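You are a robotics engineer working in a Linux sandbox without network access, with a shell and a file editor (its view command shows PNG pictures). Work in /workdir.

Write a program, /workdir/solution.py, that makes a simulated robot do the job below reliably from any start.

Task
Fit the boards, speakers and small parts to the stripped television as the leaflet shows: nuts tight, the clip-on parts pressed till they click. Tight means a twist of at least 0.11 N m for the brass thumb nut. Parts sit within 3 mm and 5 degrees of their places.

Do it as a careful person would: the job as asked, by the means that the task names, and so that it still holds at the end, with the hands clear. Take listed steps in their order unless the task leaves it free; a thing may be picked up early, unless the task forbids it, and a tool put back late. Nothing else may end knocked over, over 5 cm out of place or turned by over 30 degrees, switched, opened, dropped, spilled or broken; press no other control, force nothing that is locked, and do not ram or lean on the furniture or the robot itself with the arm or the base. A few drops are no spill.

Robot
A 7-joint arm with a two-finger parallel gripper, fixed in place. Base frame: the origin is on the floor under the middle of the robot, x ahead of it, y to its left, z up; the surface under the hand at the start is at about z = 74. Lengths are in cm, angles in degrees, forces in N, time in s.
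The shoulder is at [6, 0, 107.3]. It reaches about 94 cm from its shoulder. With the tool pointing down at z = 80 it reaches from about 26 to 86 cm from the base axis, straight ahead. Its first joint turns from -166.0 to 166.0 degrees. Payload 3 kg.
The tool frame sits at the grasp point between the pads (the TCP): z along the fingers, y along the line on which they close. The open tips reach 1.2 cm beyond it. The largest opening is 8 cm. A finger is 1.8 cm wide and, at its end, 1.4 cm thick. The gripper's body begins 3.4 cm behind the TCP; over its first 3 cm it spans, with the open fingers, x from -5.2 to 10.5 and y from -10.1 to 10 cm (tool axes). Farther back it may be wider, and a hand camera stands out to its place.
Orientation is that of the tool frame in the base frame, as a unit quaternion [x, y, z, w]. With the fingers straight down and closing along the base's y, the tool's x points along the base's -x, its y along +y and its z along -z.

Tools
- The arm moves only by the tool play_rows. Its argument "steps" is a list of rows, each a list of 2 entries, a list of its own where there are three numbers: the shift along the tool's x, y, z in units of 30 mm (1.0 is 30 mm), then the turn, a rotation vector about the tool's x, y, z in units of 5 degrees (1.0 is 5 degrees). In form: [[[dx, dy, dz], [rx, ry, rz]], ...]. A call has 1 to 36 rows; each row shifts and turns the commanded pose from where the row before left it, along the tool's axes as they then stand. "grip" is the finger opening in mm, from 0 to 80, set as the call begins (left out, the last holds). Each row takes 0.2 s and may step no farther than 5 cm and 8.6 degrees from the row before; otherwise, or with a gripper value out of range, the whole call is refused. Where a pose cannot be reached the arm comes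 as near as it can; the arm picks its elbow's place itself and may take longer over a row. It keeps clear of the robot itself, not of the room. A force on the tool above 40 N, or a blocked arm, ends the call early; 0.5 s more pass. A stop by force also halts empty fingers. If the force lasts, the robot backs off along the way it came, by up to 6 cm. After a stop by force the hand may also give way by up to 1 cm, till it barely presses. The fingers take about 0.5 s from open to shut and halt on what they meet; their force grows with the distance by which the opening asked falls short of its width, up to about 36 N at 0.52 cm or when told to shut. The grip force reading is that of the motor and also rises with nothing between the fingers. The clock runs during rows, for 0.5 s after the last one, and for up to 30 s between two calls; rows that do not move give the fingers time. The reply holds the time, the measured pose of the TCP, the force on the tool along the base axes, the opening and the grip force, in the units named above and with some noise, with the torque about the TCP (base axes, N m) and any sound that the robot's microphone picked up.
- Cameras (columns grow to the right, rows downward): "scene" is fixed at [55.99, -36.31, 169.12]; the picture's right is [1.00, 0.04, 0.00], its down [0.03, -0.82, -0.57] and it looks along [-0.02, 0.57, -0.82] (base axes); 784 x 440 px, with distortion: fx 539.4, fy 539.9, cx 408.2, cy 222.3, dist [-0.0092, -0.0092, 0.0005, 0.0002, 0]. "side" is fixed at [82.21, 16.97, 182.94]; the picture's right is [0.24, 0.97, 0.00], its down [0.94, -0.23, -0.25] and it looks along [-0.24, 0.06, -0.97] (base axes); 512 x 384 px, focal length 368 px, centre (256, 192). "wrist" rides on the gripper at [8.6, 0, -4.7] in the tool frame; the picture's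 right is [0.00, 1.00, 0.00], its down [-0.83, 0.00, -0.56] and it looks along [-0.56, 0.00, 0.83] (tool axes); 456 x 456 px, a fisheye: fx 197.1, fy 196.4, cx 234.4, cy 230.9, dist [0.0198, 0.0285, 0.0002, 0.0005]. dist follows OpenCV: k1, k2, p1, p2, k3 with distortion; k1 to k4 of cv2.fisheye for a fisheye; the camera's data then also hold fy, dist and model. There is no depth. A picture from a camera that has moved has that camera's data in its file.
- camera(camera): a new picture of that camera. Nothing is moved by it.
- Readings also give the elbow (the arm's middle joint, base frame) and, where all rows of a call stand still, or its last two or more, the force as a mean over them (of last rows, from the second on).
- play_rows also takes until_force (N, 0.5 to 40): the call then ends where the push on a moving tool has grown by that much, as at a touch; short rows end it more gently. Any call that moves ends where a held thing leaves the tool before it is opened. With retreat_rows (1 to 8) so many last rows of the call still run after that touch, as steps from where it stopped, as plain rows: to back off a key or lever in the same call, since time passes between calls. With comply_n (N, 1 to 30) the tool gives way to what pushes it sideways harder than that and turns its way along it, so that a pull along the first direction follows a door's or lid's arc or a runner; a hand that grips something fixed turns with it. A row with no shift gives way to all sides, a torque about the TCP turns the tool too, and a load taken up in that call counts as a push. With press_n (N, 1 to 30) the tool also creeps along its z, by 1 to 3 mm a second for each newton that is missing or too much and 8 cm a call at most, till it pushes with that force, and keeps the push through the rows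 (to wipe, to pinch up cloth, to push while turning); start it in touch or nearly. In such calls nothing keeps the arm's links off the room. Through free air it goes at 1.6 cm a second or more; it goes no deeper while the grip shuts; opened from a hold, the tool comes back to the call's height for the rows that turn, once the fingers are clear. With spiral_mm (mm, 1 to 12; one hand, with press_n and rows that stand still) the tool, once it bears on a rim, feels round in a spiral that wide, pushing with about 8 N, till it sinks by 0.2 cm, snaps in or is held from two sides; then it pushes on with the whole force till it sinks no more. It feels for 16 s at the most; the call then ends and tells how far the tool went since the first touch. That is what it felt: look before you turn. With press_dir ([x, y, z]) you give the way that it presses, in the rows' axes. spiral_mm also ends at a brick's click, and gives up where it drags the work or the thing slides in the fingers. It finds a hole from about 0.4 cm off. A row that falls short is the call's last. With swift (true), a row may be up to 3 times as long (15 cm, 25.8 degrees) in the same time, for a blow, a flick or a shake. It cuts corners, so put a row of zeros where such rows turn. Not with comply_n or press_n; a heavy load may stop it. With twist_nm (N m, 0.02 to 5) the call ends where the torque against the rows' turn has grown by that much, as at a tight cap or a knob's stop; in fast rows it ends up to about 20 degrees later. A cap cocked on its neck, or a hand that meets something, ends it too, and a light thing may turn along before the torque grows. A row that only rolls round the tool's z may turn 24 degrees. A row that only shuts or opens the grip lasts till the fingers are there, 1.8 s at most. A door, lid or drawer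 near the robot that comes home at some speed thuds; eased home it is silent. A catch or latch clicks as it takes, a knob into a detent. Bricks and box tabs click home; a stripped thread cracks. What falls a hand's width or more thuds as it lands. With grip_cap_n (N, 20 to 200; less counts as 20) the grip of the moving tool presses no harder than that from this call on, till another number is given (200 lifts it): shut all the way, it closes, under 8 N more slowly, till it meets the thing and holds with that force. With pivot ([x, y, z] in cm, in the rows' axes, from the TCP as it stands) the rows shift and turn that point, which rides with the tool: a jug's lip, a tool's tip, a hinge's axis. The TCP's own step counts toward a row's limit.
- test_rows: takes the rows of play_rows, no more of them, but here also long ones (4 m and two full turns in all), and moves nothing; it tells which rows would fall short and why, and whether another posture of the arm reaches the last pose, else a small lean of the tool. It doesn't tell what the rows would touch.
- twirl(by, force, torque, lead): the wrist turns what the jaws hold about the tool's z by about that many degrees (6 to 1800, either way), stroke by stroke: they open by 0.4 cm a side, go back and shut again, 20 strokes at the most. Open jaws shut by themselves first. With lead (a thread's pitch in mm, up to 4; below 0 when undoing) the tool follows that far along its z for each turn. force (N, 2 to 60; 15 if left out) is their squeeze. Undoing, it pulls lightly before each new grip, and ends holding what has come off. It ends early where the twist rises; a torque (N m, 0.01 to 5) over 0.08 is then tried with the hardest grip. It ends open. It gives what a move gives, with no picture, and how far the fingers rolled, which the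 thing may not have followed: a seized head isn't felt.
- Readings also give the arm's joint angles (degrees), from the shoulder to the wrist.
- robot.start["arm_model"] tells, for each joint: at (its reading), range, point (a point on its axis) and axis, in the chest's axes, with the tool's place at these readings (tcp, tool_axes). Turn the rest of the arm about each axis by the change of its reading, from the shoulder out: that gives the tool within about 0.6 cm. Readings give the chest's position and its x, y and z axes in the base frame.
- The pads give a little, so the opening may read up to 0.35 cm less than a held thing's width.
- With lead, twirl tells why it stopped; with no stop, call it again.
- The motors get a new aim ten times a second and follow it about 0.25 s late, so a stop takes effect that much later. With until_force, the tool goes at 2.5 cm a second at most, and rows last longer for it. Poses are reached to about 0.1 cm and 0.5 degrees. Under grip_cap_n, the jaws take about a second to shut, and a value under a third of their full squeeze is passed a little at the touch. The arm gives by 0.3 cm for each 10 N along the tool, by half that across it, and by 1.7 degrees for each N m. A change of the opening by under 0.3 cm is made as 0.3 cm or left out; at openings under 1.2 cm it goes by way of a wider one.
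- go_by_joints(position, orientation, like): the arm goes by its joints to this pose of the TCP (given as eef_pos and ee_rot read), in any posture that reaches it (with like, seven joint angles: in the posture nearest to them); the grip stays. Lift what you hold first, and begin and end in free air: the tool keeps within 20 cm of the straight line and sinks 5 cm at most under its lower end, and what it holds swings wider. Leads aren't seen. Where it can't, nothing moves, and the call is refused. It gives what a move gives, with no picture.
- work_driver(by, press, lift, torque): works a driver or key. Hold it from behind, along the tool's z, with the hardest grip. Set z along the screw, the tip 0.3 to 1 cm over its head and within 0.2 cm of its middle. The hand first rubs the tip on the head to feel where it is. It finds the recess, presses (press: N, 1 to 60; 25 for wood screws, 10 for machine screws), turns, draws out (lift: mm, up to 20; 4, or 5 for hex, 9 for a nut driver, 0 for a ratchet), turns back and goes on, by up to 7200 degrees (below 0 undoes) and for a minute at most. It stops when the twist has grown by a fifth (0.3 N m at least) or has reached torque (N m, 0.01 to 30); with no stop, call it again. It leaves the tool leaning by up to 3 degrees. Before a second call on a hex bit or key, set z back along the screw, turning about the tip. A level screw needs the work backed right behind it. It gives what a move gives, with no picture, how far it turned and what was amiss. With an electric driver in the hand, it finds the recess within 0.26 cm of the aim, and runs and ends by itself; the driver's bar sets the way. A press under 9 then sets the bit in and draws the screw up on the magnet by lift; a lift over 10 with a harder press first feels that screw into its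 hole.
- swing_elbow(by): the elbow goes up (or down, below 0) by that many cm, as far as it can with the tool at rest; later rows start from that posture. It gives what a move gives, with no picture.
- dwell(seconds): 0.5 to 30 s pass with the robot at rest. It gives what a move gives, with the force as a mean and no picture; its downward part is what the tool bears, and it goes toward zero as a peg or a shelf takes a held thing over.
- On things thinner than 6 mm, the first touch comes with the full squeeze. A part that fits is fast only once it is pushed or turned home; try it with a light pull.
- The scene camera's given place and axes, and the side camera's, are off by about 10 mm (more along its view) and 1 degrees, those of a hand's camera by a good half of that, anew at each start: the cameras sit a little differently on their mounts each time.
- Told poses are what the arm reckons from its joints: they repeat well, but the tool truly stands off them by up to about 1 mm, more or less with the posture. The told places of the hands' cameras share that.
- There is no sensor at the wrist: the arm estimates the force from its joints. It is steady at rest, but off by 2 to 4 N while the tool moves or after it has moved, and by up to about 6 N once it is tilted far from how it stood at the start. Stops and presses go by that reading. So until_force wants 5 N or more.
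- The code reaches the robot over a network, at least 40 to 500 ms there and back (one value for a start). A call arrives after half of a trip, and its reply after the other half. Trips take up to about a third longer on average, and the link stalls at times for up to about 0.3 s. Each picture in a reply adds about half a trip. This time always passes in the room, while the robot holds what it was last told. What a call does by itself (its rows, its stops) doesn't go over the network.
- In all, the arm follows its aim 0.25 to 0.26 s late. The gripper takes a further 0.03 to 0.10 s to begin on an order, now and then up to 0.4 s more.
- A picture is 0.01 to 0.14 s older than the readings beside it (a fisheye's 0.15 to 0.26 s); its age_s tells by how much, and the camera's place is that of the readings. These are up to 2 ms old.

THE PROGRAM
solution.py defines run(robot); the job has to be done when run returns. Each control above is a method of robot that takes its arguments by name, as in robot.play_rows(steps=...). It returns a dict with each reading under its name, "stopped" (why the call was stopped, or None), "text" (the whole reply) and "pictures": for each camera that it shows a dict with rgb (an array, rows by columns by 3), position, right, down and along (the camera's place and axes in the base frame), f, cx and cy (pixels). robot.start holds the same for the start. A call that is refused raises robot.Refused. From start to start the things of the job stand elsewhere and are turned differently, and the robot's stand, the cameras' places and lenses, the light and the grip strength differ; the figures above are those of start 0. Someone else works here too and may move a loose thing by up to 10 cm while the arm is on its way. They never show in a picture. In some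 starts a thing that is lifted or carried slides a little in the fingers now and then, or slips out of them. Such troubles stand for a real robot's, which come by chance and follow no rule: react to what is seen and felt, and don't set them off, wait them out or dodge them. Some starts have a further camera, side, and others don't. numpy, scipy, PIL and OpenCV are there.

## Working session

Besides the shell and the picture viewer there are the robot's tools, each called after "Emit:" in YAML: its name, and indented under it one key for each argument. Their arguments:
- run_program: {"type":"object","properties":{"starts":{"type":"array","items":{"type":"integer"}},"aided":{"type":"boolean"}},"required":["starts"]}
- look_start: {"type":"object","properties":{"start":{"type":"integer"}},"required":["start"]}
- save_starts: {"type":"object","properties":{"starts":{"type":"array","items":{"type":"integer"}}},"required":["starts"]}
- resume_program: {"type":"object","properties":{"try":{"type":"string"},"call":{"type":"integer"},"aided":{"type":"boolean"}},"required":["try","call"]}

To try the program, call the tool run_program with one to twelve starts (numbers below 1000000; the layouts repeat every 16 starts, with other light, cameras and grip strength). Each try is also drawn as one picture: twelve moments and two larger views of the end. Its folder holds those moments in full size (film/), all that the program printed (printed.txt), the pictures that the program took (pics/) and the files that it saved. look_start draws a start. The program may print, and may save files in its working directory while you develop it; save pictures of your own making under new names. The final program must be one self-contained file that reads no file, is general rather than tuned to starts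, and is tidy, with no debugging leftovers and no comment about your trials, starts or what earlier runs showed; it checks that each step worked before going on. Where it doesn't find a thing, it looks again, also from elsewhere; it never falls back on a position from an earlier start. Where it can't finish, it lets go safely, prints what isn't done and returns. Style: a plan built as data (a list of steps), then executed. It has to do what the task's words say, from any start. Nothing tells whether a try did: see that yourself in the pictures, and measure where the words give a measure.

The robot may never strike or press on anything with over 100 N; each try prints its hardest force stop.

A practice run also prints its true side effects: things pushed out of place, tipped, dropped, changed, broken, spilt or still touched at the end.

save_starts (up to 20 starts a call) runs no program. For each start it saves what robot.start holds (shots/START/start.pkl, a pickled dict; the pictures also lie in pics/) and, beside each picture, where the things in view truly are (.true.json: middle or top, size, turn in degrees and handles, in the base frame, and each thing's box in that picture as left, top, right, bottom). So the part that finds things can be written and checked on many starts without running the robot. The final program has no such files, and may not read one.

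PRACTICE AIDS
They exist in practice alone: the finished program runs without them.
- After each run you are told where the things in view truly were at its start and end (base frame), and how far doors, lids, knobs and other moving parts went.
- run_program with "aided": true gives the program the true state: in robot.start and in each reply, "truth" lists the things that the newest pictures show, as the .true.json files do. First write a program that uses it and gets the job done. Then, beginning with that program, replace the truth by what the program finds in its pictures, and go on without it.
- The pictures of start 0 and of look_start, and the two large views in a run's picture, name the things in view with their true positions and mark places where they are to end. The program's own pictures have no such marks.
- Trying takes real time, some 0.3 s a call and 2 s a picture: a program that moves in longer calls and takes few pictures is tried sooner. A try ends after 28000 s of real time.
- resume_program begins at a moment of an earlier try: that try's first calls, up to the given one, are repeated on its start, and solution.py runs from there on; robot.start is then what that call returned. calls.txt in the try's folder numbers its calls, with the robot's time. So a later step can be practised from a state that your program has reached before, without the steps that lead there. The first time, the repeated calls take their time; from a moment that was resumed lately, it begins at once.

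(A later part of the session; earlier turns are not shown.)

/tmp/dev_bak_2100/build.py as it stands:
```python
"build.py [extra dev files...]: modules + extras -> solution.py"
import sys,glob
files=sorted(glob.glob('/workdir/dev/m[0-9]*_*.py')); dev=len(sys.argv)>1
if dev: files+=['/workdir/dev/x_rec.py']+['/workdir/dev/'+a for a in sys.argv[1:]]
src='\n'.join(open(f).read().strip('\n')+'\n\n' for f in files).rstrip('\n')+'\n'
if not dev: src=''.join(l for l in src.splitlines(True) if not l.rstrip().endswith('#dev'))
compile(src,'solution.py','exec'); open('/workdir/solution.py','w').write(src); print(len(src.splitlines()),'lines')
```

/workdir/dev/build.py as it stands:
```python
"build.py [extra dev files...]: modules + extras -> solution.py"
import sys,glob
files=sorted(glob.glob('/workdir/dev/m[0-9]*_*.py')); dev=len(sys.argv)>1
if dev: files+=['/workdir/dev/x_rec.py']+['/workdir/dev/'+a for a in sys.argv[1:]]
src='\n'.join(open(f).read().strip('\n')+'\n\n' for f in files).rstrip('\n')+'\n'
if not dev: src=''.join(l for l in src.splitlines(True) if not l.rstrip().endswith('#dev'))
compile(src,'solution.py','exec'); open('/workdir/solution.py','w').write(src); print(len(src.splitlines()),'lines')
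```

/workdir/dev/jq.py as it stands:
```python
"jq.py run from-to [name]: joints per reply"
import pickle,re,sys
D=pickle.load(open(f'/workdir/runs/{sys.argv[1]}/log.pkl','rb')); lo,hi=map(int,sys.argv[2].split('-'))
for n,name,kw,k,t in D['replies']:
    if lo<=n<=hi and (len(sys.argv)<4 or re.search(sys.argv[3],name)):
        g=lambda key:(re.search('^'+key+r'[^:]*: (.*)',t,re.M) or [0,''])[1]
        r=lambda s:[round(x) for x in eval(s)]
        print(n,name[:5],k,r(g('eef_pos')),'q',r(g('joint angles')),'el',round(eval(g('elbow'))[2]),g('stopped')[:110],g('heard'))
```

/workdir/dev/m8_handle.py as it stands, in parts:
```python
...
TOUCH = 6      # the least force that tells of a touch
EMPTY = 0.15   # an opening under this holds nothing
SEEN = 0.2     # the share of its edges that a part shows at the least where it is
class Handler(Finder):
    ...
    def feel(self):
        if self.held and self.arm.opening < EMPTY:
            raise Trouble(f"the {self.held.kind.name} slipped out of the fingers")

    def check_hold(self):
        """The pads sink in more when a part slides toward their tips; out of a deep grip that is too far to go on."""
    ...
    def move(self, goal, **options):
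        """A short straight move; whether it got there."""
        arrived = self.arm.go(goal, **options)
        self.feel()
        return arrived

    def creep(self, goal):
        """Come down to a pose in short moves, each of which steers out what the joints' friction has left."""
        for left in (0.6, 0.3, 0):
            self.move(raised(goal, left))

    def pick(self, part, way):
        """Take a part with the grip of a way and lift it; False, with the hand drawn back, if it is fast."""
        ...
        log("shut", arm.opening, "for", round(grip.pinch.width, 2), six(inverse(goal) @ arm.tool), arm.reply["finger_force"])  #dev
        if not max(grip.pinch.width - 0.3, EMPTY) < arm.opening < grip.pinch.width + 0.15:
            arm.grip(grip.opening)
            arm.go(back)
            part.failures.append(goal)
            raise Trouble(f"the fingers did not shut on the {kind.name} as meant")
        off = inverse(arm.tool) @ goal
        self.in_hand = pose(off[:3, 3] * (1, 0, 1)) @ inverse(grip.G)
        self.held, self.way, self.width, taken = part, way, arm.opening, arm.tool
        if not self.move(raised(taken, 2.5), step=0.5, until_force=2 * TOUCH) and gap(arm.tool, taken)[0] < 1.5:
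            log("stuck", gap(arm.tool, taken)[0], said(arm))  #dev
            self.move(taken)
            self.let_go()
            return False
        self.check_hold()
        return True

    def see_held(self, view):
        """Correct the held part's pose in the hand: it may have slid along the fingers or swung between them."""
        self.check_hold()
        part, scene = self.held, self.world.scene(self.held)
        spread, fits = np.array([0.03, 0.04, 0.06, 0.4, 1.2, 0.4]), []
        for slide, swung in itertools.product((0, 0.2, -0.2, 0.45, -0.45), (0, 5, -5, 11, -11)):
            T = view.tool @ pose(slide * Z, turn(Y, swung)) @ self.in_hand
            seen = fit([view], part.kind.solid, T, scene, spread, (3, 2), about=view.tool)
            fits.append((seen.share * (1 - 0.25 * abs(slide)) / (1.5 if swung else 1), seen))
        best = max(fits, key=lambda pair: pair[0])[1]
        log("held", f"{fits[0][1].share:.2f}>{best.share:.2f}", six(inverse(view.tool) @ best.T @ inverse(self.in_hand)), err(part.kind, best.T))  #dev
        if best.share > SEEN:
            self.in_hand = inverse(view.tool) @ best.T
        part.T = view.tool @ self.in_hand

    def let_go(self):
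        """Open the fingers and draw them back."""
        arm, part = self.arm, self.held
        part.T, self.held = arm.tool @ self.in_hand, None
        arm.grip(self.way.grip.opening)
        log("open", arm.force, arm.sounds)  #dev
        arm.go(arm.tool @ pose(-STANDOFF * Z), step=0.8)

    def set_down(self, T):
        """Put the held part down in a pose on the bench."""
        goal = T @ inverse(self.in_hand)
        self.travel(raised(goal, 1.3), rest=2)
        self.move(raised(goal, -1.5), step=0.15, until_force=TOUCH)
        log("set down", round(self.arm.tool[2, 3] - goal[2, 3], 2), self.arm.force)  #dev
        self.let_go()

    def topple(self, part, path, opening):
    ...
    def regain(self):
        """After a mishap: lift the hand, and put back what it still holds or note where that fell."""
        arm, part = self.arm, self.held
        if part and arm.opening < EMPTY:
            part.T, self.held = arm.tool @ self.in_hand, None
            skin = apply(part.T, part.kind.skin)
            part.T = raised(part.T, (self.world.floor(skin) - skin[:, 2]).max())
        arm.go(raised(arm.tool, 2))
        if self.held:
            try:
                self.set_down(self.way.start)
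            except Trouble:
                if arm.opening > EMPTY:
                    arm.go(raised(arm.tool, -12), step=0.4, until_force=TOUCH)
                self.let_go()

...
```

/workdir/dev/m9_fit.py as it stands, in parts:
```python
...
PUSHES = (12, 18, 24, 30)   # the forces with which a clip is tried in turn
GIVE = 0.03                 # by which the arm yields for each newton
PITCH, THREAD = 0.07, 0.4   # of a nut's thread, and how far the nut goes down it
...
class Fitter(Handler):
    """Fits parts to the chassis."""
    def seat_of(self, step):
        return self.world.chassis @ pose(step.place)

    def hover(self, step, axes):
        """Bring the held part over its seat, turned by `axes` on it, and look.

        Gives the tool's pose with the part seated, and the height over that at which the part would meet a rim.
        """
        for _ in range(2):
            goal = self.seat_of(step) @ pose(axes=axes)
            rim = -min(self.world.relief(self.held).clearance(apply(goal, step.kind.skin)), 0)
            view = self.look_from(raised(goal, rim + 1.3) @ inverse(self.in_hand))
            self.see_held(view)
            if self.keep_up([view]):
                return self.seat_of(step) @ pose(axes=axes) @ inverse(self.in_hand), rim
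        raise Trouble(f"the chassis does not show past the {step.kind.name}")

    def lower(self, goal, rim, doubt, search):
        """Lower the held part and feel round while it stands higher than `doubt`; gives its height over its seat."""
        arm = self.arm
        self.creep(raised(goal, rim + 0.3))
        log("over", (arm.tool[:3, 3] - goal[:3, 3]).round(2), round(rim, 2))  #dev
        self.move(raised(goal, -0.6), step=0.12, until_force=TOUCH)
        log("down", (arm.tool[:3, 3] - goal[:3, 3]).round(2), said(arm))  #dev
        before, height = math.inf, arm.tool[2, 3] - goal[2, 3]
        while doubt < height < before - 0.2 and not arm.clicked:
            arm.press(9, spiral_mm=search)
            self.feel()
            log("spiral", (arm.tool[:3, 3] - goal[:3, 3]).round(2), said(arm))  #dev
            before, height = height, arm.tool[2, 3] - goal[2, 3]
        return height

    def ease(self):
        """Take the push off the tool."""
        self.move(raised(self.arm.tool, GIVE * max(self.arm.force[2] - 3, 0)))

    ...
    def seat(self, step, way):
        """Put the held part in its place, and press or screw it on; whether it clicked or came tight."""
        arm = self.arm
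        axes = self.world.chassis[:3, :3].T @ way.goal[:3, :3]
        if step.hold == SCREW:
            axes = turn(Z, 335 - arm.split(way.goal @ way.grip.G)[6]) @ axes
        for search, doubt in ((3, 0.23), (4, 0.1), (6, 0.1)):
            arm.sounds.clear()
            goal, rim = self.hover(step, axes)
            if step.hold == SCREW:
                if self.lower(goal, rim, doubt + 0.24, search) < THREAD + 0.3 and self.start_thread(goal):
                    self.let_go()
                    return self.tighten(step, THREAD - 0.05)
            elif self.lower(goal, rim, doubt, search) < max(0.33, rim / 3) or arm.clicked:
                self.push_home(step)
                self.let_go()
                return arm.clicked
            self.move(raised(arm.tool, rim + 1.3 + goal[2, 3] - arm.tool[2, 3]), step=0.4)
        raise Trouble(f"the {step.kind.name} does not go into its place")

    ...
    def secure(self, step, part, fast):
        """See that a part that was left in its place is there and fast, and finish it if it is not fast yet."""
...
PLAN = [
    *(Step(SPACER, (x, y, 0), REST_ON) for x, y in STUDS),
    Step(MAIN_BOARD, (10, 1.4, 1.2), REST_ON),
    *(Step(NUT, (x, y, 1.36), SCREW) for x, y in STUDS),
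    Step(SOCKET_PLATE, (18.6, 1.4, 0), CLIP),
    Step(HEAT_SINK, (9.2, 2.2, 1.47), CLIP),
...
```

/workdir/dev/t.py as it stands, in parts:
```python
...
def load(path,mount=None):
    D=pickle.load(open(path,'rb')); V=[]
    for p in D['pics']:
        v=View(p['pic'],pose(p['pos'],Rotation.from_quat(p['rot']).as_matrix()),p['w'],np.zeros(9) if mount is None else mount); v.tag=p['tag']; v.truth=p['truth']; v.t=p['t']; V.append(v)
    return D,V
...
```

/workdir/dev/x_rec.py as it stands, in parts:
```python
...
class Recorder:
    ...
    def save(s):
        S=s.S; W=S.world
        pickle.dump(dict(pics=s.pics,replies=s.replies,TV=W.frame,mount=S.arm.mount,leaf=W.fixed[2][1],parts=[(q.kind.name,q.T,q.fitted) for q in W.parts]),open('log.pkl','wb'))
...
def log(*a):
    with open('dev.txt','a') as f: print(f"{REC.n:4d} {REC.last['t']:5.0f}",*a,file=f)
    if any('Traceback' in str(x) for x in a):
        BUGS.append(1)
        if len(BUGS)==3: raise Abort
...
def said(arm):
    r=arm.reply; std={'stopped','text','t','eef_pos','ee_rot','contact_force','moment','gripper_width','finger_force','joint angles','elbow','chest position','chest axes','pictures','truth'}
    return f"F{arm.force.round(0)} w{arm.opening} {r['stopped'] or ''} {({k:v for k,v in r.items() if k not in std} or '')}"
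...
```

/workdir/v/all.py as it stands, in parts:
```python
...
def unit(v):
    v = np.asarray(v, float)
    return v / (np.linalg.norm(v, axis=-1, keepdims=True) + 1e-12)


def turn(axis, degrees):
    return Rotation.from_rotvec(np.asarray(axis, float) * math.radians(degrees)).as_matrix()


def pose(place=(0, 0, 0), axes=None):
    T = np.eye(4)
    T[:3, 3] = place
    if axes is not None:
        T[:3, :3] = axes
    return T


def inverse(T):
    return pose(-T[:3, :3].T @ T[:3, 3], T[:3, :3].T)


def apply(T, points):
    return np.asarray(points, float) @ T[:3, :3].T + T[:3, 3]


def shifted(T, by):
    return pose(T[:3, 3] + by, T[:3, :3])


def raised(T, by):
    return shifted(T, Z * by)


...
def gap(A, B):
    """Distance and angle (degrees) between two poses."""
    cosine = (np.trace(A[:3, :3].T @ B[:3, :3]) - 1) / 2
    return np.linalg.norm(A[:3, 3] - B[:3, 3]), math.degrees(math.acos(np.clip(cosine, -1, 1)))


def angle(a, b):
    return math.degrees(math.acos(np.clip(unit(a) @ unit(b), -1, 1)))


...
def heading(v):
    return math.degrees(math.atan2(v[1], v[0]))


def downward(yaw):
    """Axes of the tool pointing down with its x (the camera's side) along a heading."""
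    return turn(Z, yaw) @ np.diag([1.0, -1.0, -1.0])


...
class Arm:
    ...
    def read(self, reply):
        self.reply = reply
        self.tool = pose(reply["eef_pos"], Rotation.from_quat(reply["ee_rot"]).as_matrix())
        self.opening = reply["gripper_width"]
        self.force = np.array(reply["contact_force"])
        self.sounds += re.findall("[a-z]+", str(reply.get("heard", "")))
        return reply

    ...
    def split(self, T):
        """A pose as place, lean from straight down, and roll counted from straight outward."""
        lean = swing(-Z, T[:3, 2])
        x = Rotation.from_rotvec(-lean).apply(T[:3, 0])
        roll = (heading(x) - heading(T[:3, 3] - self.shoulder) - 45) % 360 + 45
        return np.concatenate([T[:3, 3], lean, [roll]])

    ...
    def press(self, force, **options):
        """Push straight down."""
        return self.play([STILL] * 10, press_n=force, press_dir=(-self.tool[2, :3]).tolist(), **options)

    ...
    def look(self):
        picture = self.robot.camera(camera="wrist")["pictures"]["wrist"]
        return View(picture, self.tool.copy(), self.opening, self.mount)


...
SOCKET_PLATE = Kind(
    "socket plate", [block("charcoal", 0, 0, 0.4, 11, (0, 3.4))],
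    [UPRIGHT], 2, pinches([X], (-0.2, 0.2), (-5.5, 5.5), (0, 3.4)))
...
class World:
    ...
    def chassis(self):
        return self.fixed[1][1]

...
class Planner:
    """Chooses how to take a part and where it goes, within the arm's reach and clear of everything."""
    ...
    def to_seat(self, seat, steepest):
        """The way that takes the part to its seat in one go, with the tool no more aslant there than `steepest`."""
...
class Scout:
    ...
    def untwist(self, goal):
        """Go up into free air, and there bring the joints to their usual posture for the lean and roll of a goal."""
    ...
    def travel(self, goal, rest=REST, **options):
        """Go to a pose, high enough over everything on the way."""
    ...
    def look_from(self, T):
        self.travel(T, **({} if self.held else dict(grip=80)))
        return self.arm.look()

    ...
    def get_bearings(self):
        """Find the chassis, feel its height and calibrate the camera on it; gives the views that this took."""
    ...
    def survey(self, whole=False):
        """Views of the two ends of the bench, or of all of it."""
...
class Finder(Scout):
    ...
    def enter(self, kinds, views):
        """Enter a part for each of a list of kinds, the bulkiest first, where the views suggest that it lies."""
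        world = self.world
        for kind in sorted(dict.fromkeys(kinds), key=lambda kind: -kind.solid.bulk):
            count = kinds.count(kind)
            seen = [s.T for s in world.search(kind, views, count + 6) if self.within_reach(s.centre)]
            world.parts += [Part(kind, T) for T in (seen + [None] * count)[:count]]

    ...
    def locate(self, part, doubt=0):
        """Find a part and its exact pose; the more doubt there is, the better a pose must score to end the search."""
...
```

```bash
cd /workdir/dev; export OMP_NUM_THREADS=1 OPENBLAS_NUM_THREADS=1; python - <<'E'
def sub(f,a,b):
    s=open(f).read(); assert s.count(a)==1,(f,a,s.count(a)); open(f,'w').write(s.replace(a,b))
f='m8_handle.py'
sub(f,'''EMPTY = 0.15 ''','''LIGHT = 4      # the force with which to feel round without tipping a long, thin part
EMPTY = 0.15 ''')
sub(f,'''        self.held, self.way, self.width, taken = part, way, arm.opening, arm.tool
''','''        self.held, self.width, taken = part, arm.opening, arm.tool
        self.way = way._replace(start=taken @ self.in_hand)
''')
sub(f,'''swung between them."""
        self.check_hold()
''','''swung between them."""
        self.feel()
''')
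sub(f,'''        self.travel(raised(goal, 1.3), rest=2)
        self.move(raised(goal, -1.5), step=0.15, until_force=TOUCH)
        log("set down", round(self.arm.tool[2, 3] - goal[2, 3], 2), self.arm.force)  #dev
        self.let_go()
''','''        self.travel(raised(goal, 1.9), rest=2)
        self.creep(raised(goal, 1.2))
        self.move(raised(goal, -1.5), step=0.15, until_force=TOUCH)
        log("set down", round(self.arm.tool[2, 3] - goal[2, 3], 2), self.arm.force)  #dev
        if self.arm.tool[2, 3] > goal[2, 3] + 0.7:
            self.arm.press(LIGHT, spiral_mm=3)
            log("felt down", (self.arm.tool - goal)[:3, 3].round(2), said(self.arm))  #dev
        self.let_go()
''')
sub(f,'''            try:
                self.set_down(self.way.start)
''','''            try:
                self.see_held(self.look_from(raised(self.way.start, 2.5) @ inverse(self.in_hand)))
                self.set_down(self.way.start)
''')
f='m9_fit.py'
sub(f,'''            self.see_held(view)
''','''            self.check_hold()
            self.see_held(view)
''')
sub(f,'''        while doubt < height < before - 0.2 and not arm.clicked:
            arm.press(9, spiral_mm=search)
''','''        while doubt < height < before - 0.2 and not arm.clicked and gap(arm.tool, goal)[1] < TIPPED:
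            arm.press(LIGHT if self.held.kind is SOCKET_PLATE and height > rim - 0.5 else 9, spiral_mm=search)
''')
sub(f,'''GIVE = 0.03 ''','''TIPPED = 2.6                # degrees from which a part has tipped on a rim
GIVE = 0.03 ''')
sub(f,'''        for search, doubt in ((3, 0.23), (4, 0.1), (6, 0.1)):
            arm.sounds.clear()
            goal, rim = self.hover(step, axes)
''','''        aside = np.zeros(3)
        for search, doubt in ((3, 0.23), (4, 0.1), (6, 0.1), (3, 0.1)):
            arm.sounds.clear()
            goal, rim = self.hover(step, axes)
            goal = shifted(goal, aside)
''')
sub(f,'''            self.move(raised(arm.tool, rim + 1.3 + goal''','''            aside += 0.15 * self.dip()
            self.move(raised(arm.tool, rim + 1.3 + goal''')
sub(f,'''    def ease(self):''','''    def dip(self):
        """The way toward which the held part has tipped on a rim, if it has: the opening lies that way."""
        self.see_held(self.arm.look())
        up = self.held.T[:3, 2]
        return unit(up * (1, 1, 0)) * (angle(up, Z) > TIPPED)

    def ease(self):''')
E
cat > e17.py <<'E'
def run(robot):
    R=Recorder(robot); S=R.S=Fitter(R); arm=S.arm
    V=S.get_bearings()+S.survey(); S.enter([s.kind for s in PLAN],V); W=S.world; R.tag=9; log('==',9)
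    step=PLAN[9]; part=[p for p in W.parts if p.kind is SOCKET_PLATE][0]
    try:
        for off in (0,.2):
            S.locate(part); way=Planner(W,arm.linkage,part).to_seat(S.seat_of(step),25); S.pick(part,way)
            axes=W.chassis[:3,:3].T@way.goal[:3,:3]; goal,rim=S.hover(step,axes)
            S.move(raised(shifted(goal,W.chassis[:3,1]*.5),rim+.3)); S.move(raised(arm.tool,-.9),step=.12,until_force=TOUCH); arm.press(12); S.move(raised(arm.tool,3))
            S.way=S.way._replace(start=shifted(S.way.start,S.way.start[:3,0]*off)); S.regain()
        S.locate(part)
        wrong=step._replace(place=(18.6,1.4+(.3 if int(arm.tool[2,3]*100)%2 else -.3),0)); log('aim',wrong.place)
        way=Planner(W,arm.linkage,part).to_seat(S.seat_of(step),25); S.pick(part,way)
        fast=S.seat(wrong,way); S.secure(step,part,fast); log('DONE')
        # the joints' move
        goal=arm.tool; S.travel(W.frame@pose((15,8,6),downward(heading(apply(W.frame,(15,8,6))-arm.shoulder)-heading(W.frame[:3,0])+100))); log(arm.reply['joint angles'])
        g=W.frame@pose((-30,-15,6)); g=pose(g[:3,3],turn(turn(Z,heading(g[:3,3]-arm.shoulder))@Y,20)@downward(heading(g[:3,3]-arm.shoulder)+300)); S.untwist(g); S.travel(g); log(arm.reply['joint angles'])
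    except Exception: log(traceback.format_exc())
    R.save()
E
python build.py e17.py
```

```text
2232 lines
```

Emit:
run_program:
  starts: [22,105,113,115]
  aided: true

```text
start 22: the program ran to its end; ended at 300 s after 128 calls; force stops 0; side effects: none; picture: runs/027_start22/film.png
truly, at the start (base frame, cm): nylon spacer middle [45.6, 30.2, 75.4], turned 137.0 degrees; nylon spacer middle [31.3, 46.5, 75.4], turned 160.0 degrees; nylon spacer middle [42.2, 26.1, 74.6], turned -17.0 degrees; nylon spacer middle [32.9, 42.9, 75.4], turned -148.0 degrees; green main board middle [85.1, 34.9, 76.2], turned 19.0 degrees; blue timing board middle [20.6, 74.4, 76.3], turned -45.0 degrees; brass thumb nut middle [47.7, 26.1, 75.5], turned 126.0 degrees; brass thumb nut middle [37.1, 31.6, 74.7], turned 130.0 degrees; brass thumb nut middle [33.4, 35.6, 74.7], turned 15.0 degrees; brass thumb nut middle [51.0, 20.4, 75.5], turned 91.0 degrees; black heat sink middle [73.6, 18.2, 75.6], turned 1.0 degrees; brown supply board middle [31.3, 77.9, 77.1], turned -45.0 degrees; tin shield middle [27.0, 69.3, 75.8], turned 141.0 degrees; small speaker middle [22.0, 62.3, 76.0], turned -45.0 degrees; small speaker middle [63.2, 10.6, 76.0], turned -33.0 degrees; white mains inlet middle [15.7, 72.1, 75.7], turned -49.0 degrees
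truly, at the end (base frame, cm): nylon spacer middle [45.6, 30.2, 75.4], turned 137.0 degrees; nylon spacer middle [31.3, 46.5, 75.4], turned 161.0 degrees; nylon spacer middle [42.2, 26.1, 74.6], turned -17.0 degrees; nylon spacer middle [32.9, 42.9, 75.4], turned -148.0 degrees; green main board middle [85.1, 34.9, 76.2], turned 19.0 degrees; blue timing board middle [20.6, 74.4, 76.3], turned -45.0 degrees; brass thumb nut middle [47.7, 26.1, 75.5], turned 126.0 degrees; brass thumb nut middle [37.1, 31.6, 74.7], turned 130.0 degrees; brass thumb nut middle [33.4, 35.6, 74.7], turned 15.0 degrees; brass thumb nut middle [51.0, 20.4, 75.5], turned 91.0 degrees; black heat sink middle [73.6, 18.2, 75.6], turned 1.0 degrees; brown supply board middle [31.3, 77.9, 77.1], turned -45.0 degrees; tin shield middle [27.0, 69.3, 75.8], turned 141.0 degrees; small speaker middle [22.0, 62.3, 76.0], turned -45.0 degrees; small speaker middle [63.2, 10.6, 76.0], turned -33.0 degrees; white mains inlet middle [15.7, 72.1, 75.7], turned -49.0 degrees

start 105: the program ran to its end; ended at 308 s after 137 calls; force stops 0; side effects: none; picture: runs/027_start105/film.png
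truly, at the start (base frame, cm): nylon spacer middle [29.5, 32.2, 75.4], turned 21.0 degrees; nylon spacer middle [39.0, 18.1, 75.4], turned 128.0 degrees; nylon spacer middle [40.7, 21.0, 75.4], turned 111.0 degrees; nylon spacer middle [31.4, 25.5, 75.4], turned -117.0 degrees; green main board middle [82.2, 21.4, 76.4], turned -1.0 degrees; blue timing board middle [17.1, 63.8, 76.3], turned -45.0 degrees; brass thumb nut middle [36.7, 26.1, 75.5], turned 30.0 degrees; brass thumb nut middle [41.4, 15.2, 75.5], turned 68.0 degrees; brass thumb nut middle [25.5, 31.0, 75.5], turned 110.0 degrees; brass thumb nut middle [51.3, 12.0, 75.5], turned -73.0 degrees; black heat sink middle [69.9, 12.0, 75.6], turned -82.0 degrees; brown supply board middle [24.0, 71.2, 76.8], turned 136.0 degrees; tin shield middle [24.2, 56.0, 75.8], turned -45.0 degrees; small speaker middle [18.4, 51.7, 76.0], turned -45.0 degrees; small speaker middle [81.1, 5.9, 76.0], turned 133.0 degrees; white mains inlet middle [28.8, 60.3, 75.7], turned 142.0 degrees
truly, at the end (base frame, cm): nylon spacer middle [29.5, 32.2, 75.4], turned 21.0 degrees; nylon spacer middle [39.0, 18.1, 75.4], turned 128.0 degrees; nylon spacer middle [40.7, 21.0, 75.4], turned 111.0 degrees; nylon spacer middle [31.4, 25.5, 75.4], turned -117.0 degrees; green main board middle [82.2, 21.4, 76.4], turned -1.0 degrees; blue timing board middle [17.1, 63.8, 76.3], turned -45.0 degrees; brass thumb nut middle [36.7, 26.1, 75.5], turned 30.0 degrees; brass thumb nut middle [41.4, 15.2, 75.5], turned 68.0 degrees; brass thumb nut middle [25.5, 31.0, 75.5], turned 110.0 degrees; brass thumb nut middle [51.3, 12.0, 75.5], turned -73.0 degrees; black heat sink middle [69.9, 12.0, 75.6], turned -82.0 degrees; brown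 supply board middle [24.0, 71.2, 76.8], turned 136.0 degrees; tin shield middle [24.2, 56.0, 75.8], turned -45.0 degrees; small speaker middle [18.4, 51.7, 76.0], turned -45.0 degrees; small speaker middle [81.1, 5.9, 76.0], turned 133.0 degrees; white mains inlet middle [28.8, 60.3, 75.7], turned 142.0 degrees

start 113: the program ran to its end; ended at 123 s after 49 calls; force stops 1, the hardest at 40 N; side effects: refit plate is still touched; picture: runs/027_start113/film.png
truly, at the start (base frame, cm): nylon spacer middle [38.1, 18.3, 74.6], turned -81.0 degrees; nylon spacer middle [45.6, 21.6, 75.4], turned 172.0 degrees; nylon spacer middle [38.9, -10.2, 74.6], turned -150.0 degrees; nylon spacer middle [44.6, -7.9, 75.4], turned 156.0 degrees; green main board middle [72.2, -33.4, 76.5], turned -169.0 degrees; blue timing board middle [57.2, 43.0, 76.3], turned -90.0 degrees; brass thumb nut middle [38.9, 10.5, 74.7], turned -133.0 degrees; brass thumb nut middle [41.3, 2.9, 75.5], turned 47.0 degrees; brass thumb nut middle [37.9, -15.6, 74.7], turned -22.0 degrees; brass thumb nut middle [42.7, -13.2, 75.5], turned 84.0 degrees; black heat sink middle [56.0, -31.8, 75.6], turned 79.0 degrees; brown supply board middle [67.1, 42.7, 76.8], turned -172.0 degrees; tin shield middle [65.2, 29.3, 75.8], turned 157.0 degrees; small speaker middle [53.0, 33.5, 76.0], turned -94.0 degrees; small speaker middle [39.0, -31.9, 75.9], turned -113.0 degrees; white mains inlet middle [46.8, 32.2, 75.7], turned 151.0 degrees
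truly, at the end (base frame, cm): nylon spacer middle [38.1, 18.3, 74.6], turned -81.0 degrees; nylon spacer middle [45.6, 21.6, 75.4], turned 172.0 degrees; nylon spacer middle [38.9, -10.2, 74.6], turned -150.0 degrees; nylon spacer middle [44.6, -7.9, 75.4], turned 156.0 degrees; green main board middle [72.2, -33.4, 76.5], turned -169.0 degrees; blue timing board middle [57.2, 43.0, 76.3], turned -90.0 degrees; brass thumb nut middle [38.9, 10.5, 74.7], turned -133.0 degrees; brass thumb nut middle [41.3, 2.9, 75.5], turned 47.0 degrees; brass thumb nut middle [37.9, -15.6, 74.7], turned -22.0 degrees; brass thumb nut middle [42.7, -13.2, 75.5], turned 84.0 degrees; black heat sink middle [56.0, -31.8, 75.6], turned 79.0 degrees; brown supply board middle [67.1, 42.7, 76.8], turned -172.0 degrees; tin shield middle [65.2, 29.3, 75.8], turned 157.0 degrees; small speaker middle [53.0, 33.5, 76.0], turned -94.0 degrees; small speaker middle [39.0, -31.9, 75.9], turned -113.0 degrees; white mains inlet middle [46.8, 32.2, 75.7], turned 151.0 degrees

start 115: the program ran to its end; ended at 339 s after 137 calls; force stops 0; side effects: none; picture: runs/027_start115/film.png
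truly, at the start (base frame, cm): nylon spacer middle [38.1, 31.3, 75.4], turned -107.0 degrees; nylon spacer middle [38.5, 22.6, 74.6], turned 29.0 degrees; nylon spacer middle [34.9, 34.6, 75.4], turned 76.0 degrees; nylon spacer middle [29.9, 32.2, 74.6], turned -143.0 degrees; green main board middle [87.8, 17.6, 76.4], turned 161.0 degrees; blue timing board middle [20.6, 67.3, 76.3], turned -45.0 degrees; brass thumb nut middle [24.9, 42.1, 75.5], turned -151.0 degrees; brass thumb nut middle [41.2, 19.4, 74.7], turned -126.0 degrees; brass thumb nut middle [46.1, 19.0, 75.5], turned -27.0 degrees; brass thumb nut middle [53.8, 16.3, 75.5], turned 0.0 degrees; black heat sink middle [57.0, 8.1, 75.6], turned -122.0 degrees; brown supply board middle [37.2, 68.7, 76.8], turned -62.0 degrees; tin shield middle [28.6, 60.5, 75.8], turned -81.0 degrees; small speaker middle [22.0, 55.2, 76.0], turned -45.0 degrees; small speaker middle [65.4, 12.4, 76.0], turned -45.0 degrees; white mains inlet middle [16.0, 61.4, 75.7], turned -45.0 degrees
truly, at the end (base frame, cm): nylon spacer middle [38.1, 31.3, 75.4], turned -106.0 degrees; nylon spacer middle [38.5, 22.6, 74.6], turned 29.0 degrees; nylon spacer middle [34.9, 34.6, 75.4], turned 76.0 degrees; nylon spacer middle [29.9, 32.2, 74.6], turned -143.0 degrees; green main board middle [87.8, 17.6, 76.4], turned 161.0 degrees; blue timing board middle [20.7, 67.3, 76.3], turned -45.0 degrees; brass thumb nut middle [24.9, 42.1, 75.5], turned -151.0 degrees; brass thumb nut middle [41.2, 19.4, 74.7], turned -126.0 degrees; brass thumb nut middle [46.1, 19.0, 75.5], turned -27.0 degrees; brass thumb nut middle [53.8, 16.3, 75.5], turned 0.0 degrees; black heat sink middle [57.0, 8.1, 75.6], turned -122.0 degrees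; brown supply board middle [37.2, 68.7, 76.8], turned -62.0 degrees; tin shield middle [28.6, 60.5, 75.8], turned -81.0 degrees; small speaker middle [22.0, 55.2, 76.0], turned -45.0 degrees; small speaker middle [65.4, 12.4, 76.0], turned -45.0 degrees; white mains inlet middle [16.0, 61.4, 75.7], turned -45.0 degrees
```

```bash
cd /workdir/dev; python lg.py '027_*' | grep -v ' hold ' | cut -c1-200
```

```text
# 027_start105
36 68 == 9
42 106 identify socket plate 1.38/0.70/1.38 t0
44 111 pick axX o1.6 G[0 0 2.5] sl0 tilt0 c-.16 share .55 moved [.03 -.03 .02]
48 117 shut .35 for .4 [-.02 .03 .01 -.4 .1 .2] 41.8
51 123 held .79>0.79 [-.01 -.01 0 0 -.1 -.1] t0
51 123 tv .53 [.04 -.07 .08] [.08 .01 -.1]
58 134 held .46>0.46 [0 0 0 -.1 -.6 .] t0
63 142 set down .03 [-.8 0 1.2]
64 144 open [-.8 -.2 1.1] []
71 157 identify socket plate 1.33/0.65/1.33 t0
73 164 pick axX o1.6 G[0 0 2.5] sl0 tilt0 c-.16 share .50 moved [.03 0 .01]
77 170 shut .35 for .4 [.07 .03 .03 -.2 -.1 .1] 42.2
80 175 held .79>0.79 [0 -.01 -.02 0 .1 -.2] t0
80 175 tv .53 [-.03 .03 .06] [.04 -.01 -.]
87 188 held .68>0.68 [0 0 0 0 -.3 .1] t1
92 194 set down .91 [-.1 -.1 1.2]
93 201 felt down [-.18 .09 -.] F[-1. 0 2.] w0.35 stop 10 SANK {went [-.19, .05, -.89], }
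94 202 open [-1.8 .8 .7] []
101 216 identify socket plate 1.34/0.65/1.34 t0
101 216 aim (18.6, 1.0999999999999999, 0)
103 222 pick axX o1.6 G[0 0 2.5] sl0 tilt0 c-.16 share .60 moved [.05 .01 .01]
107 228 shut .35 for .4 [-.04 .03 .1 .3 .3 .] 42.5
110 234 held .77>0.77 [.01 -.01 .02 -.1 -.1 -.1] t0
110 234 tv .53 [0 -.01 .03] [.05 .01 -.1]
113 237 over [.04 -.03 2.12] 1.73
114 239 down [.03 -.04 1.74] F[0 1. 2.] w0.35 stop 7
115 256 spiral [-.74 -.31 1.54] F[0 -2. 4.] w0.35 {went [-.78, -.27, -.17]}
116 256 held .73>0.73 [-.01 -.01 .01 .3 2.5 -.1] t3
119 260 held .78>0.78 [.01 .02 -.02 -.2 -.1 -.] t0
119 260 tv .54 [.04 .03 .05] [.06 .02 .]
122 264 over [.01 .02 2.06] 1.73
123 265 down [.01 .04 1.72] F[0 0 3.] w0.35 stop 7
124 275 spiral [.18 .17 .1] F[0 0 2.] w0.35 stop 10 SANK {went [.17, .14, -1.6], }
125 277 press 12 [61.89 25.76 79.02] F[-4. -1. 12.] w0.35
126 280 press 18 [61.85 25.77 78.91] F[-10 -4. 18.] w0.35 {'heard': 'snap'}
128 283 open [-1.7 -.4 1.4] ['snap']
133 291 tv .46 [.06 .06 -.] [.07 .05 .2]
133 291 check .71/0.78 [-.06 0 -.05 .5 .5 .] t1 ['snap']
133 291 DONE
134 297 [37.2, 39.2, -8.3, 100.1, 8.3, 41.1, 74.7]
136 305 by joints [30.64 16.32 0 114.78 -16.49 63.56 -106.4] [29.7, 16.4, 1.0, 114.8, -16.8, 63.5, -106.0] None
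137 308 [54.0, 26.1, 24.6, 123.1, -13.0, 54.0, -110.7]
# 027_start113
36 69 == 9
42 108 identify socket plate 1.30/0.63/1.30 t0
44 115 pick axX o1.6 G[0 0 2.5] sl0 tilt0 c-.15 share .65 moved [-.03 .02 -.03]
48 121 shut .35 for .4 [.03 -.03 -.03 -.1 .1 -.1] 39.1
49 123 Traceback (most recent call last):
File "solution.py", line 2220, in run
S.locate(part); way=Planner(W,arm.linkage,part).to_seat(S.seat_of(step),25); S.pick(part,way)
~~~~~~^^^^^^^^^^
File "solution.py", line 1790, in pick
self.check_hold()
~~~~~~~~~~~~~~~^^
File "solution.py", line 1745, in check_hold
raise Trouble(f"the {self.held.kind.name} has slid down between the fingers")
<run_path>.Trouble: the socket plate has slid down between the fingers

# 027_start115
36 72 == 9
42 111 identify socket plate 1.37/0.72/1.37 t0
44 119 pick axX o1.6 G[0 0 2.5] sl0 tilt0 c-.16 share .78 moved [.04 -.01 .]
48 125 shut .37 for .4 [0 -.01 -.03 -.2 .3 .3] 32.2
51 131 held .88>0.88 [-.02 0 .02 0 -.7 -.1] t1
51 131 tv .55 [0 -.02 .03] [.01 .01 -.1]
58 143 held .83>0.83 [-.02 -.01 .03 0 -3. .] t2
63 152 set down -.01 [-.1 .4 -.4]
64 153 open [.4 .6 -1.2] []
71 167 identify socket plate 1.27/0.60/1.27 t0
73 175 pick axX o1.6 G[0 0 2.5] sl0 tilt0 c-.16 share .79 moved [-.01 .01 .01]
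77 181 shut .37 for .4 [-.02 -.03 -.01 0 .1 -.2] 32.4
80 187 held .88>0.88 [-.03 .01 .05 -.1 -.6 -.1] t1
80 187 tv .54 [.02 .02 .03] [.01 .03 -.1]
87 199 held .60>0.64 [-.04 -.04 .12 0 -1. .2] t1
92 207 set down .79 [1.2 -1. -.4]
93 213 felt down [.03 .28 -.16] F[0 0 -.] w0.37 stop 10 SANK {went [-.06, .33, -.93], }
94 215 open [.2 -.1 -.9] []
101 229 identify socket plate 1.32/0.65/1.32 t0
101 229 aim (18.6, 1.0999999999999999, 0)
103 236 pick axX o1.6 G[0 0 2.5] sl0 tilt0 c-.16 share .66 moved [0 .01 -.02]
107 243 shut .37 for .4 [.07 .02 -.01 -.1 .4 .1] 32.2
110 248 held .86>0.86 [-.06 .01 0 -.2 -1.1 -.1] t1
110 248 tv .56 [.02 .01 .02] [.01 .05 -.1]
113 252 over [.06 .02 2.02] 1.73
114 254 down [.03 .04 1.74] F[0 0 -1.] w0.37 stop 5
115 268 spiral [.21 .23 1.24] F[-1. 1. 1.] w0.37 stop 10 SANK {went [.15, .18, -.46], }
116 285 spiral [-.14 -.36 1.] F[7. 3. 4.] w0.37 {went [-.33, -.62, -.23]}
117 285 held .52>0.59 [-.03 .03 -.24 0 3.9 -.5] t7
120 290 held .77>0.77 [0 -.02 .09 .3 1.8 .3] t2
120 290 tv .57 [.12 .07 .05] [.06 .12 .1]
123 294 over [.01 .01 2.05] 1.73
124 296 down [-.05 0 1.77] F[-3. 2. -1.] w0.37 stop 6
125 314 spiral [-.82 .21 .19] F[1. 0 -1.] w0.37 stop 10 SANK {went [-.79, .21, -1.59], }
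126 317 press 12 [64.42 29.06 78.94] F[-3. -2. 11.] w0.37
127 320 press 18 [64.43 29.06 78.93] F[-6. -4. 18.] w0.37
128 322 press 24 [64.45 29.07 78.93] F[-9. -5. 24.] w0.37
129 325 press 30 [64.47 29.08 78.92] F[-9. -4. 30.] w0.37
130 327 press on [64.5 29.1 78.92] F[-9. -5. 33.] w0.37
132 330 open [.8 -.3 -1.9] []
137 339 tv .46 [.12 .08 .] [.09 .18 .4]
137 339 check .69/0.78 [-.62 -.62 -.05 .3 .6 -4.1] t1 []
137 339 Traceback (most recent call last):
File "solution.py", line 2227, in run
fast=S.seat(wrong,way); S.secure(step,part,fast); log('DONE')
~~~~~~~~^^^^^^^^^^^^^^^^
File "solution.py", line 2072, in secure
raise Trouble(f"the {part.kind.name} does not sit fast in its place")
<run_path>.Trouble: the socket plate does not sit fast in its place

# 027_start22
36 73 == 9
42 112 identify socket plate 1.25/0.63/1.25 t1
44 120 pick axX o1.6 G[0 0 2.5] sl0 tilt1 c-.14 share .70 moved [0 .05 .]
48 127 shut .38 for .4 [-.05 .05 .04 .1 .1 -.1] 33.3
51 132 held .85>0.85 [-.07 -.01 .04 0 -1. .] t1
51 132 tv .53 [.01 -.01 -.] [.01 .03 -.1]
58 144 held .84>0.84 [-.03 .01 -.01 .1 -.4 -.1] t1
63 153 set down .01 [.2 1.6 2.1]
64 154 open [.3 1.7 1.7] []
71 168 identify socket plate 1.13/0.54/1.13 t0
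73 176 pick axX o1.6 G[0 0 2.5] sl0 tilt0 c-.16 share .68 moved [.05 .07 -.01]
77 183 shut .36 for .4 [-.05 0 .02 .2 0 .] 33.1
80 189 held .85>0.85 [-.04 -.01 .04 0 -.3 .1] t1
80 189 tv .52 [.01 -.01 .03] [.03 .02 -.]
87 201 held .70>0.70 [0 .01 .02 .1 -1. .] t1
92 208 set down .88 [-.3 1. 2.]
93 214 felt down [-.13 .18 -.06] F[0 1. 1.] w0.36 stop 10 SANK {went [-.11, .23, -.95], }
94 215 open [-.4 1. .6] []
101 229 identify socket plate 1.16/0.58/1.16 t0
101 229 aim (18.6, 1.7, 0)
103 238 pick axX o1.6 G[0 0 2.5] sl0 tilt0 c-.16 share .69 moved [.06 .04 -.04]
107 244 shut .36 for .4 [.05 -.02 -.04 0 -.2 -.4] 33.2
110 250 held .84>0.84 [-.04 0 .05 0 -.8 -.1] t1
110 250 tv .52 [.01 .02 .01] [.02 .03 -.]
113 253 over [.03 .05 2.02] 1.73
114 255 down [-.02 .04 1.71] F[0 1. 2.] w0.36 stop 5
115 266 spiral [-.18 -.11 -.] F[1. 1. 2.] w0.36 stop 10 SANK {went [-.18, -.16, -1.67], }
116 268 press 12 [65.33 36.16 79.02] F[-4. -2. 12.] w0.36
117 271 press 18 [65.31 36.13 78.91] F[-7. -5. 18.] w0.36 {'heard': 'snap'}
119 274 open [-.2 .1 .4] ['snap']
124 282 tv .50 [-.03 .04 .01] [-.03 .03 .]
124 282 check .56/0.65 [.02 -.07 -.04 -.5 -.6 .1] t1 ['snap']
124 282 DONE
125 288 [47.8, 56.2, -18.4, 71.1, 18.5, 55.6, 71.5]
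127 296 by joints [36.98 31.15 0 91.45 -13.35 73.35 -110.75] [35.5, 31.1, 1.8, 91.5, -14.3, 73.3, -110.2] None
128 300 [58.7, 41.7, 21.8, 95.8, -15.4, 66.0, -110.4]
```

```bash
cd /workdir/dev; python lg.py '027_start113' | grep hold; python - <<'E'
import pickle
D=pickle.load(open('/workdir/runs/027_start113/log.pkl','rb'))
for n,name,kw,k,t in D['replies'][-3:]: print(n,name,kw,k,t[:900],'\n')
D=pickle.load(open('/workdir/runs/024_start25/log.pkl','rb'))
for n,name,kw,k,t in D['replies']:
    if '40' in t.split('stopped')[-1][:200] and 'stopped' in t and 'N' in t.split('stopped')[-1][:200]: print(n,name,kw,k,t[:600],'\n')
E
tail -3 /workdir/runs/027_start113/calls.txt | cut -c1-300
```

```text
49 123 hold 1.92 .05
self.check_hold()
File "solution.py", line 1745, in check_hold
47 play_rows {'until_force': 8} 3 t: 119.7
eef_pos: [48.18, -38.43, 77.35]
ee_rot: [-0.005, 1.0, 0.012, -0.002]
contact_force: [0.4, -1.7, 2.0]
moment: [0.03, -0.04, 0.16]
gripper_width: 1.65
finger_force: 0.0
joint angles: [-36.9, 33.8, -5.1, 120.2, 8.1, 27.5, -49.0]
elbow: [25.09, -15.21, 129.01]
joints allow a turn about the tool's z of: [200.0, -200.0]
chest position: [-0.01, 0.0, 107.3]
chest axes: [[1.0, 0.0, 0.0], [0.0, 1.0, 0.0], [0.0, 0.0, 1.0]]
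stops so far: 1, the hardest at 40 N 

48 play_rows {'grip': 0.0} 4 t: 121.4
eef_pos: [48.23, -38.47, 77.39]
ee_rot: [-0.004, 1.0, 0.011, -0.001]
contact_force: [0.5, -3.1, 2.4]
mean force: [0.35, -2.73, 2.48]
moment: [-0.1, 0.03, 0.06]
gripper_width: 0.35
finger_force: 39.1
joint angles: [-36.8, 33.7, -5.1, 120.2, 8.1, 27.4, -48.8]
elbow: [25.09, -15.21, 129.01]
joints allow a turn about the tool's z of: [200.0, -200.0]
chest position: [-0.01, 0.0, 107.3]
chest axes: [[1.0, 0.0, 0.0], [0.0, 1.0, 0.0], [0.0, 0.0, 1.0]]
stops so far: 1, the hardest at 40 N 

49 play_rows {'until_force': 12} 5 t: 123.0
eef_pos: [48.27, -38.42, 79.85]
ee_rot: [-0.005, 1.0, 0.012, -0.002]
contact_force: [0.1, -1.3, -0.6]
moment: [0.1, 0.03, -0.05]
gripper_width: 0.3
finger_force: 39.2
joint angles: [-36.4, 30.4, -5.6, 121.0, 7.5, 30.0, -48.4]
elbow: [24.09, -14.39, 130.39]
joints allow a turn about the tool's z of: [200.0, -200.0]
chest position: [-0.01, 0.0, 107.3]
chest axes: [[1.0, 0.0, 0.0], [0.0, 1.0, 0.0], [0.0, 0.0, 1.0]]
stops so far: 1, the hardest at 40 N 

770 play_rows {'until_force': 8} 11 t: 2283.2
eef_pos: [58.19, 2.5, 76.07]
ee_rot: [0.925, -0.379, 0.001, -0.002]
contact_force: [-0.1, 1.5, 1.8]
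moment: [-0.28, -0.05, 0.11]
gripper_width: 0.0
finger_force: 0.0
joint angles: [3.7, 30.4, -0.8, 130.6, 1.6, 18.8, -133.9]
elbow: [29.11, 1.4, 130.39]
joints allow a turn about the tool's z of: [290.0, -120.0]
chest position: [0.01, -0.01, 107.31]
chest axes: [[1.0, 0.0, 0.0], [0.0, 1.0, 0.0], [0.0, 0.0, 1.0]]
stops so far: 1, the hardest at 40 N
stopped in row 11: the force on the tool passed its limit at 40 N (the readings are from after the stop); the commanded pose is now the meas 

47 119.7 s play_rows
48 121.4 s play_rows
49 123.0 s play_rows
```

View /workdir/runs/027_start113/film.png

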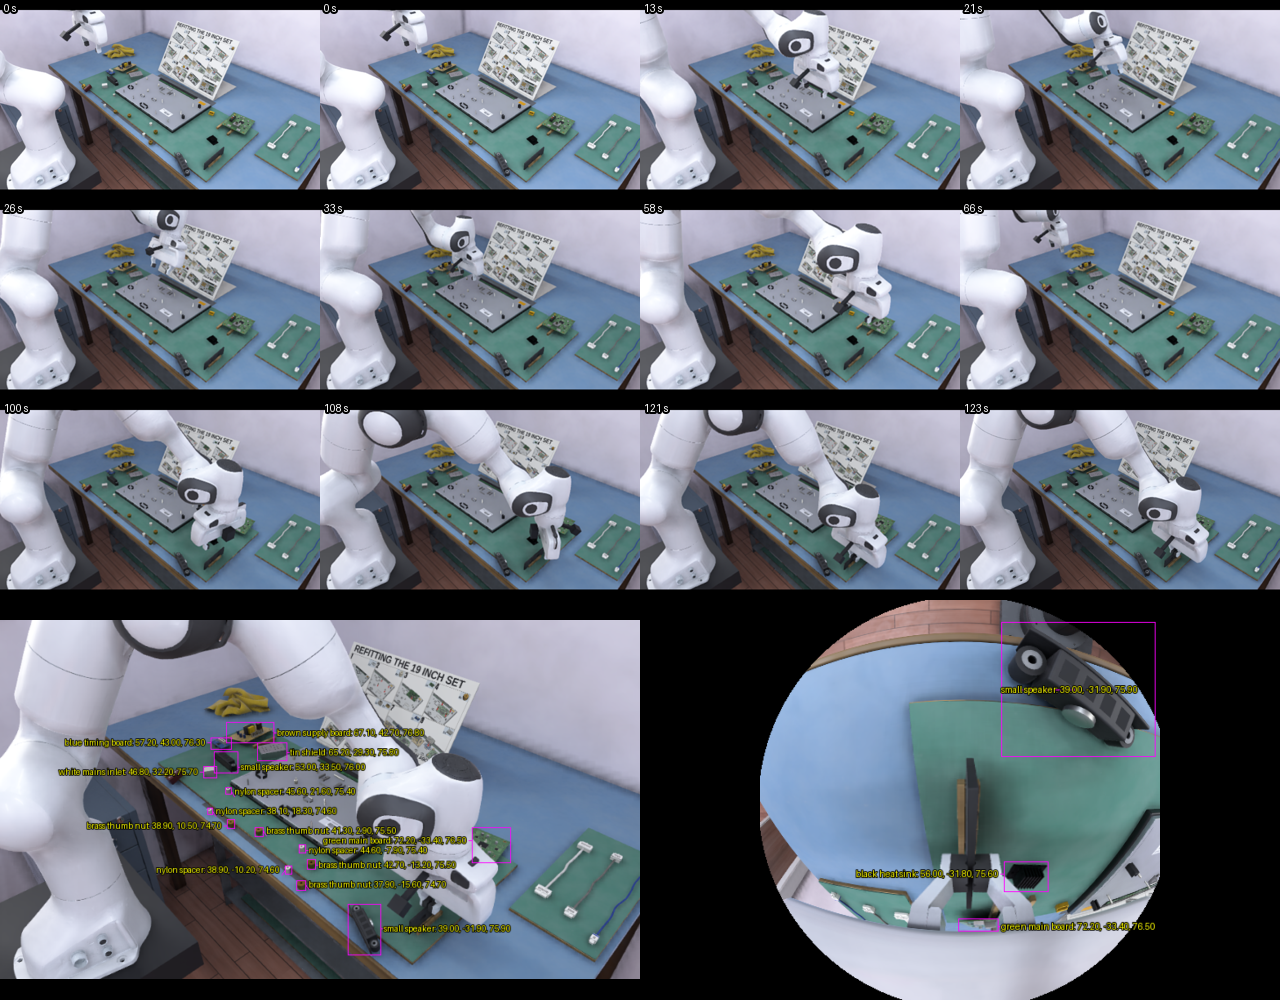

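```bash
cd /workdir/dev; python jq.py 027_start113 1-47 | cut -c1-220; python lg.py '027_start113' -1 -1; python jq.py 024_start25 766-772 | cut -c1-200;  python lg.py 024_start25 | grep -E '^7(6|7)[0-9] ' | cut -c1-200
```

```text
3 play_ 10 [50, 3, 104] q [18, -17, -13, 142, -5, 56, 8] el 140  
5 play_ 10 [51, 22, 94] q [27, 2, -1, 137, 0, 40, 26] el 138  
7 play_ 10 [51, 3, 94] q [15, -5, -12, 146, -2, 39, 5] el 140  
9 play_ 10 [51, -16, 94] q [4, -1, -24, 142, -1, 40, -19] el 139  
11 play_ 13 [57, -5, 92] q [12, 8, -18, 133, 4, 39, 71] el 137  
13 play_ 13 [57, 3, 92] q [25, 9, -16, 132, -30, 48, 32] el 137  
15 play_ 10 [57, 3, 92] q [0, 8, -2, 133, 36, 46, -30] el 137  
17 play_ 9 [61, 3, 92] q [7, 24, -5, 106, 3, 75, 1] el 133  
19 play_ 13 [57, 12, 92] q [5, 9, 7, 131, -2, 40, -66] el 137  
21 play_ 13 [62, 14, 84] q [17, 25, -3, 122, 3, 33, 12] el 132  
23 play_ 10 [62, -8, 84] q [-1, 24, -7, 125, 5, 32, -12] el 133  
25 play_ 2 [53, -8, 83] q [-2, 16, -7, 141, 6, 22, -14] el 135  
26 play_ 4 [54, -9, 79] q [-3, 21, -6, 139, 7, 20, -15] el 134  
27 play_ 27 [54, -8, 78] q [-4, 24, -5, 139, 8, 17, -16] el 133 the force on the tool passed its limit at 40 N (the readings are from after the stop); the commanded pose is n 
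28 play_ 2 [54, -9, 82] q [-2, 17, -7, 140, 5, 23, -14] el 135  
29 play_ 11 [51, -35, 94] q [-21, 14, -17, 122, 6, 45, -42] el 136  
31 play_ 10 [70, -33, 94] q [-18, 38, -12, 83, 8, 59, -33] el 127  
33 play_ 19 [51, 41, 94] q [32, 19, 10, 114, -5, 48, 45] el 134  
35 play_ 11 [75, 35, 95] q [26, 51, 2, 60, -1, 70, 55] el 121  
37 play_ 20 [48, -38, 85] q [-17, 26, -24, 122, 18, 36, 48] el 133  
39 play_ 18 [47, -40, 83] q [-48, 26, 3, 122, -2, 32, -92] el 132  
41 play_ 13 [50, -40, 83] q [-62, 31, 19, 116, -17, 36, -168] el 130  
43 play_ 17 [48, -39, 80] q [-36, 30, -6, 122, 7, 29, -48] el 131  
45 play_ 5 [48, -38, 79] q [-36, 31, -6, 121, 8, 29, -48] el 130  
46 play_ 4 [48, -38, 78] q [-37, 33, -5, 121, 8, 28, -49] el 129  
47 play_ 3 [48, -38, 77] q [-37, 34, -5, 120, 8, 28, -49] el 129  
# 027_start113
28 44 calibrated [np.float64(0.54), np.float64(0.54), np.float64(0.54), np.float64(0.54)] [.31 .05 -.] [-.33 .39 -.46]
767 play_ 13 [60, 1, 80] q [47, 37, -42, 125, 46, 34, 59] el 129  
769 play_ 19 [58, 3, 79] q [5, 26, -2, 132, 1, 23, -134] el 132  
770 play_ 11 [58, 2, 76] q [4, 30, -1, 131, 2, 19, -134] el 130 the force on the tool passed its limit at 40 N (the readings are from after the stop); the commanded pose is n 
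771 play_ 1 [58, 3, 79] q [4, 26, -1, 132, 1, 22, -134] el 132  
772 play_ 8 [59, 3, 80] q [7, 25, -3, 131, 4, 24, -120] el 132  
762 2258 tv .52 [0 -.01 .01] [.14 -.14 -.]
762 2258 check .34/0.56 [-.03 .05 -.11 1.8 .7 .9] t2 ['snap']
762 2258 == 18 cable saddle 3405
768 2273 identify cable saddle 1.19/0.62/0.43 t90
770 2283 toppled F[0 2. 2.] w0.0 stop 11: the force on the tool passed its limit at 40 N (the readings are from after the stop); the commanded pose is now the measured one
777 2296 identify cable saddle 1.23/0.62/0.53 t90
```

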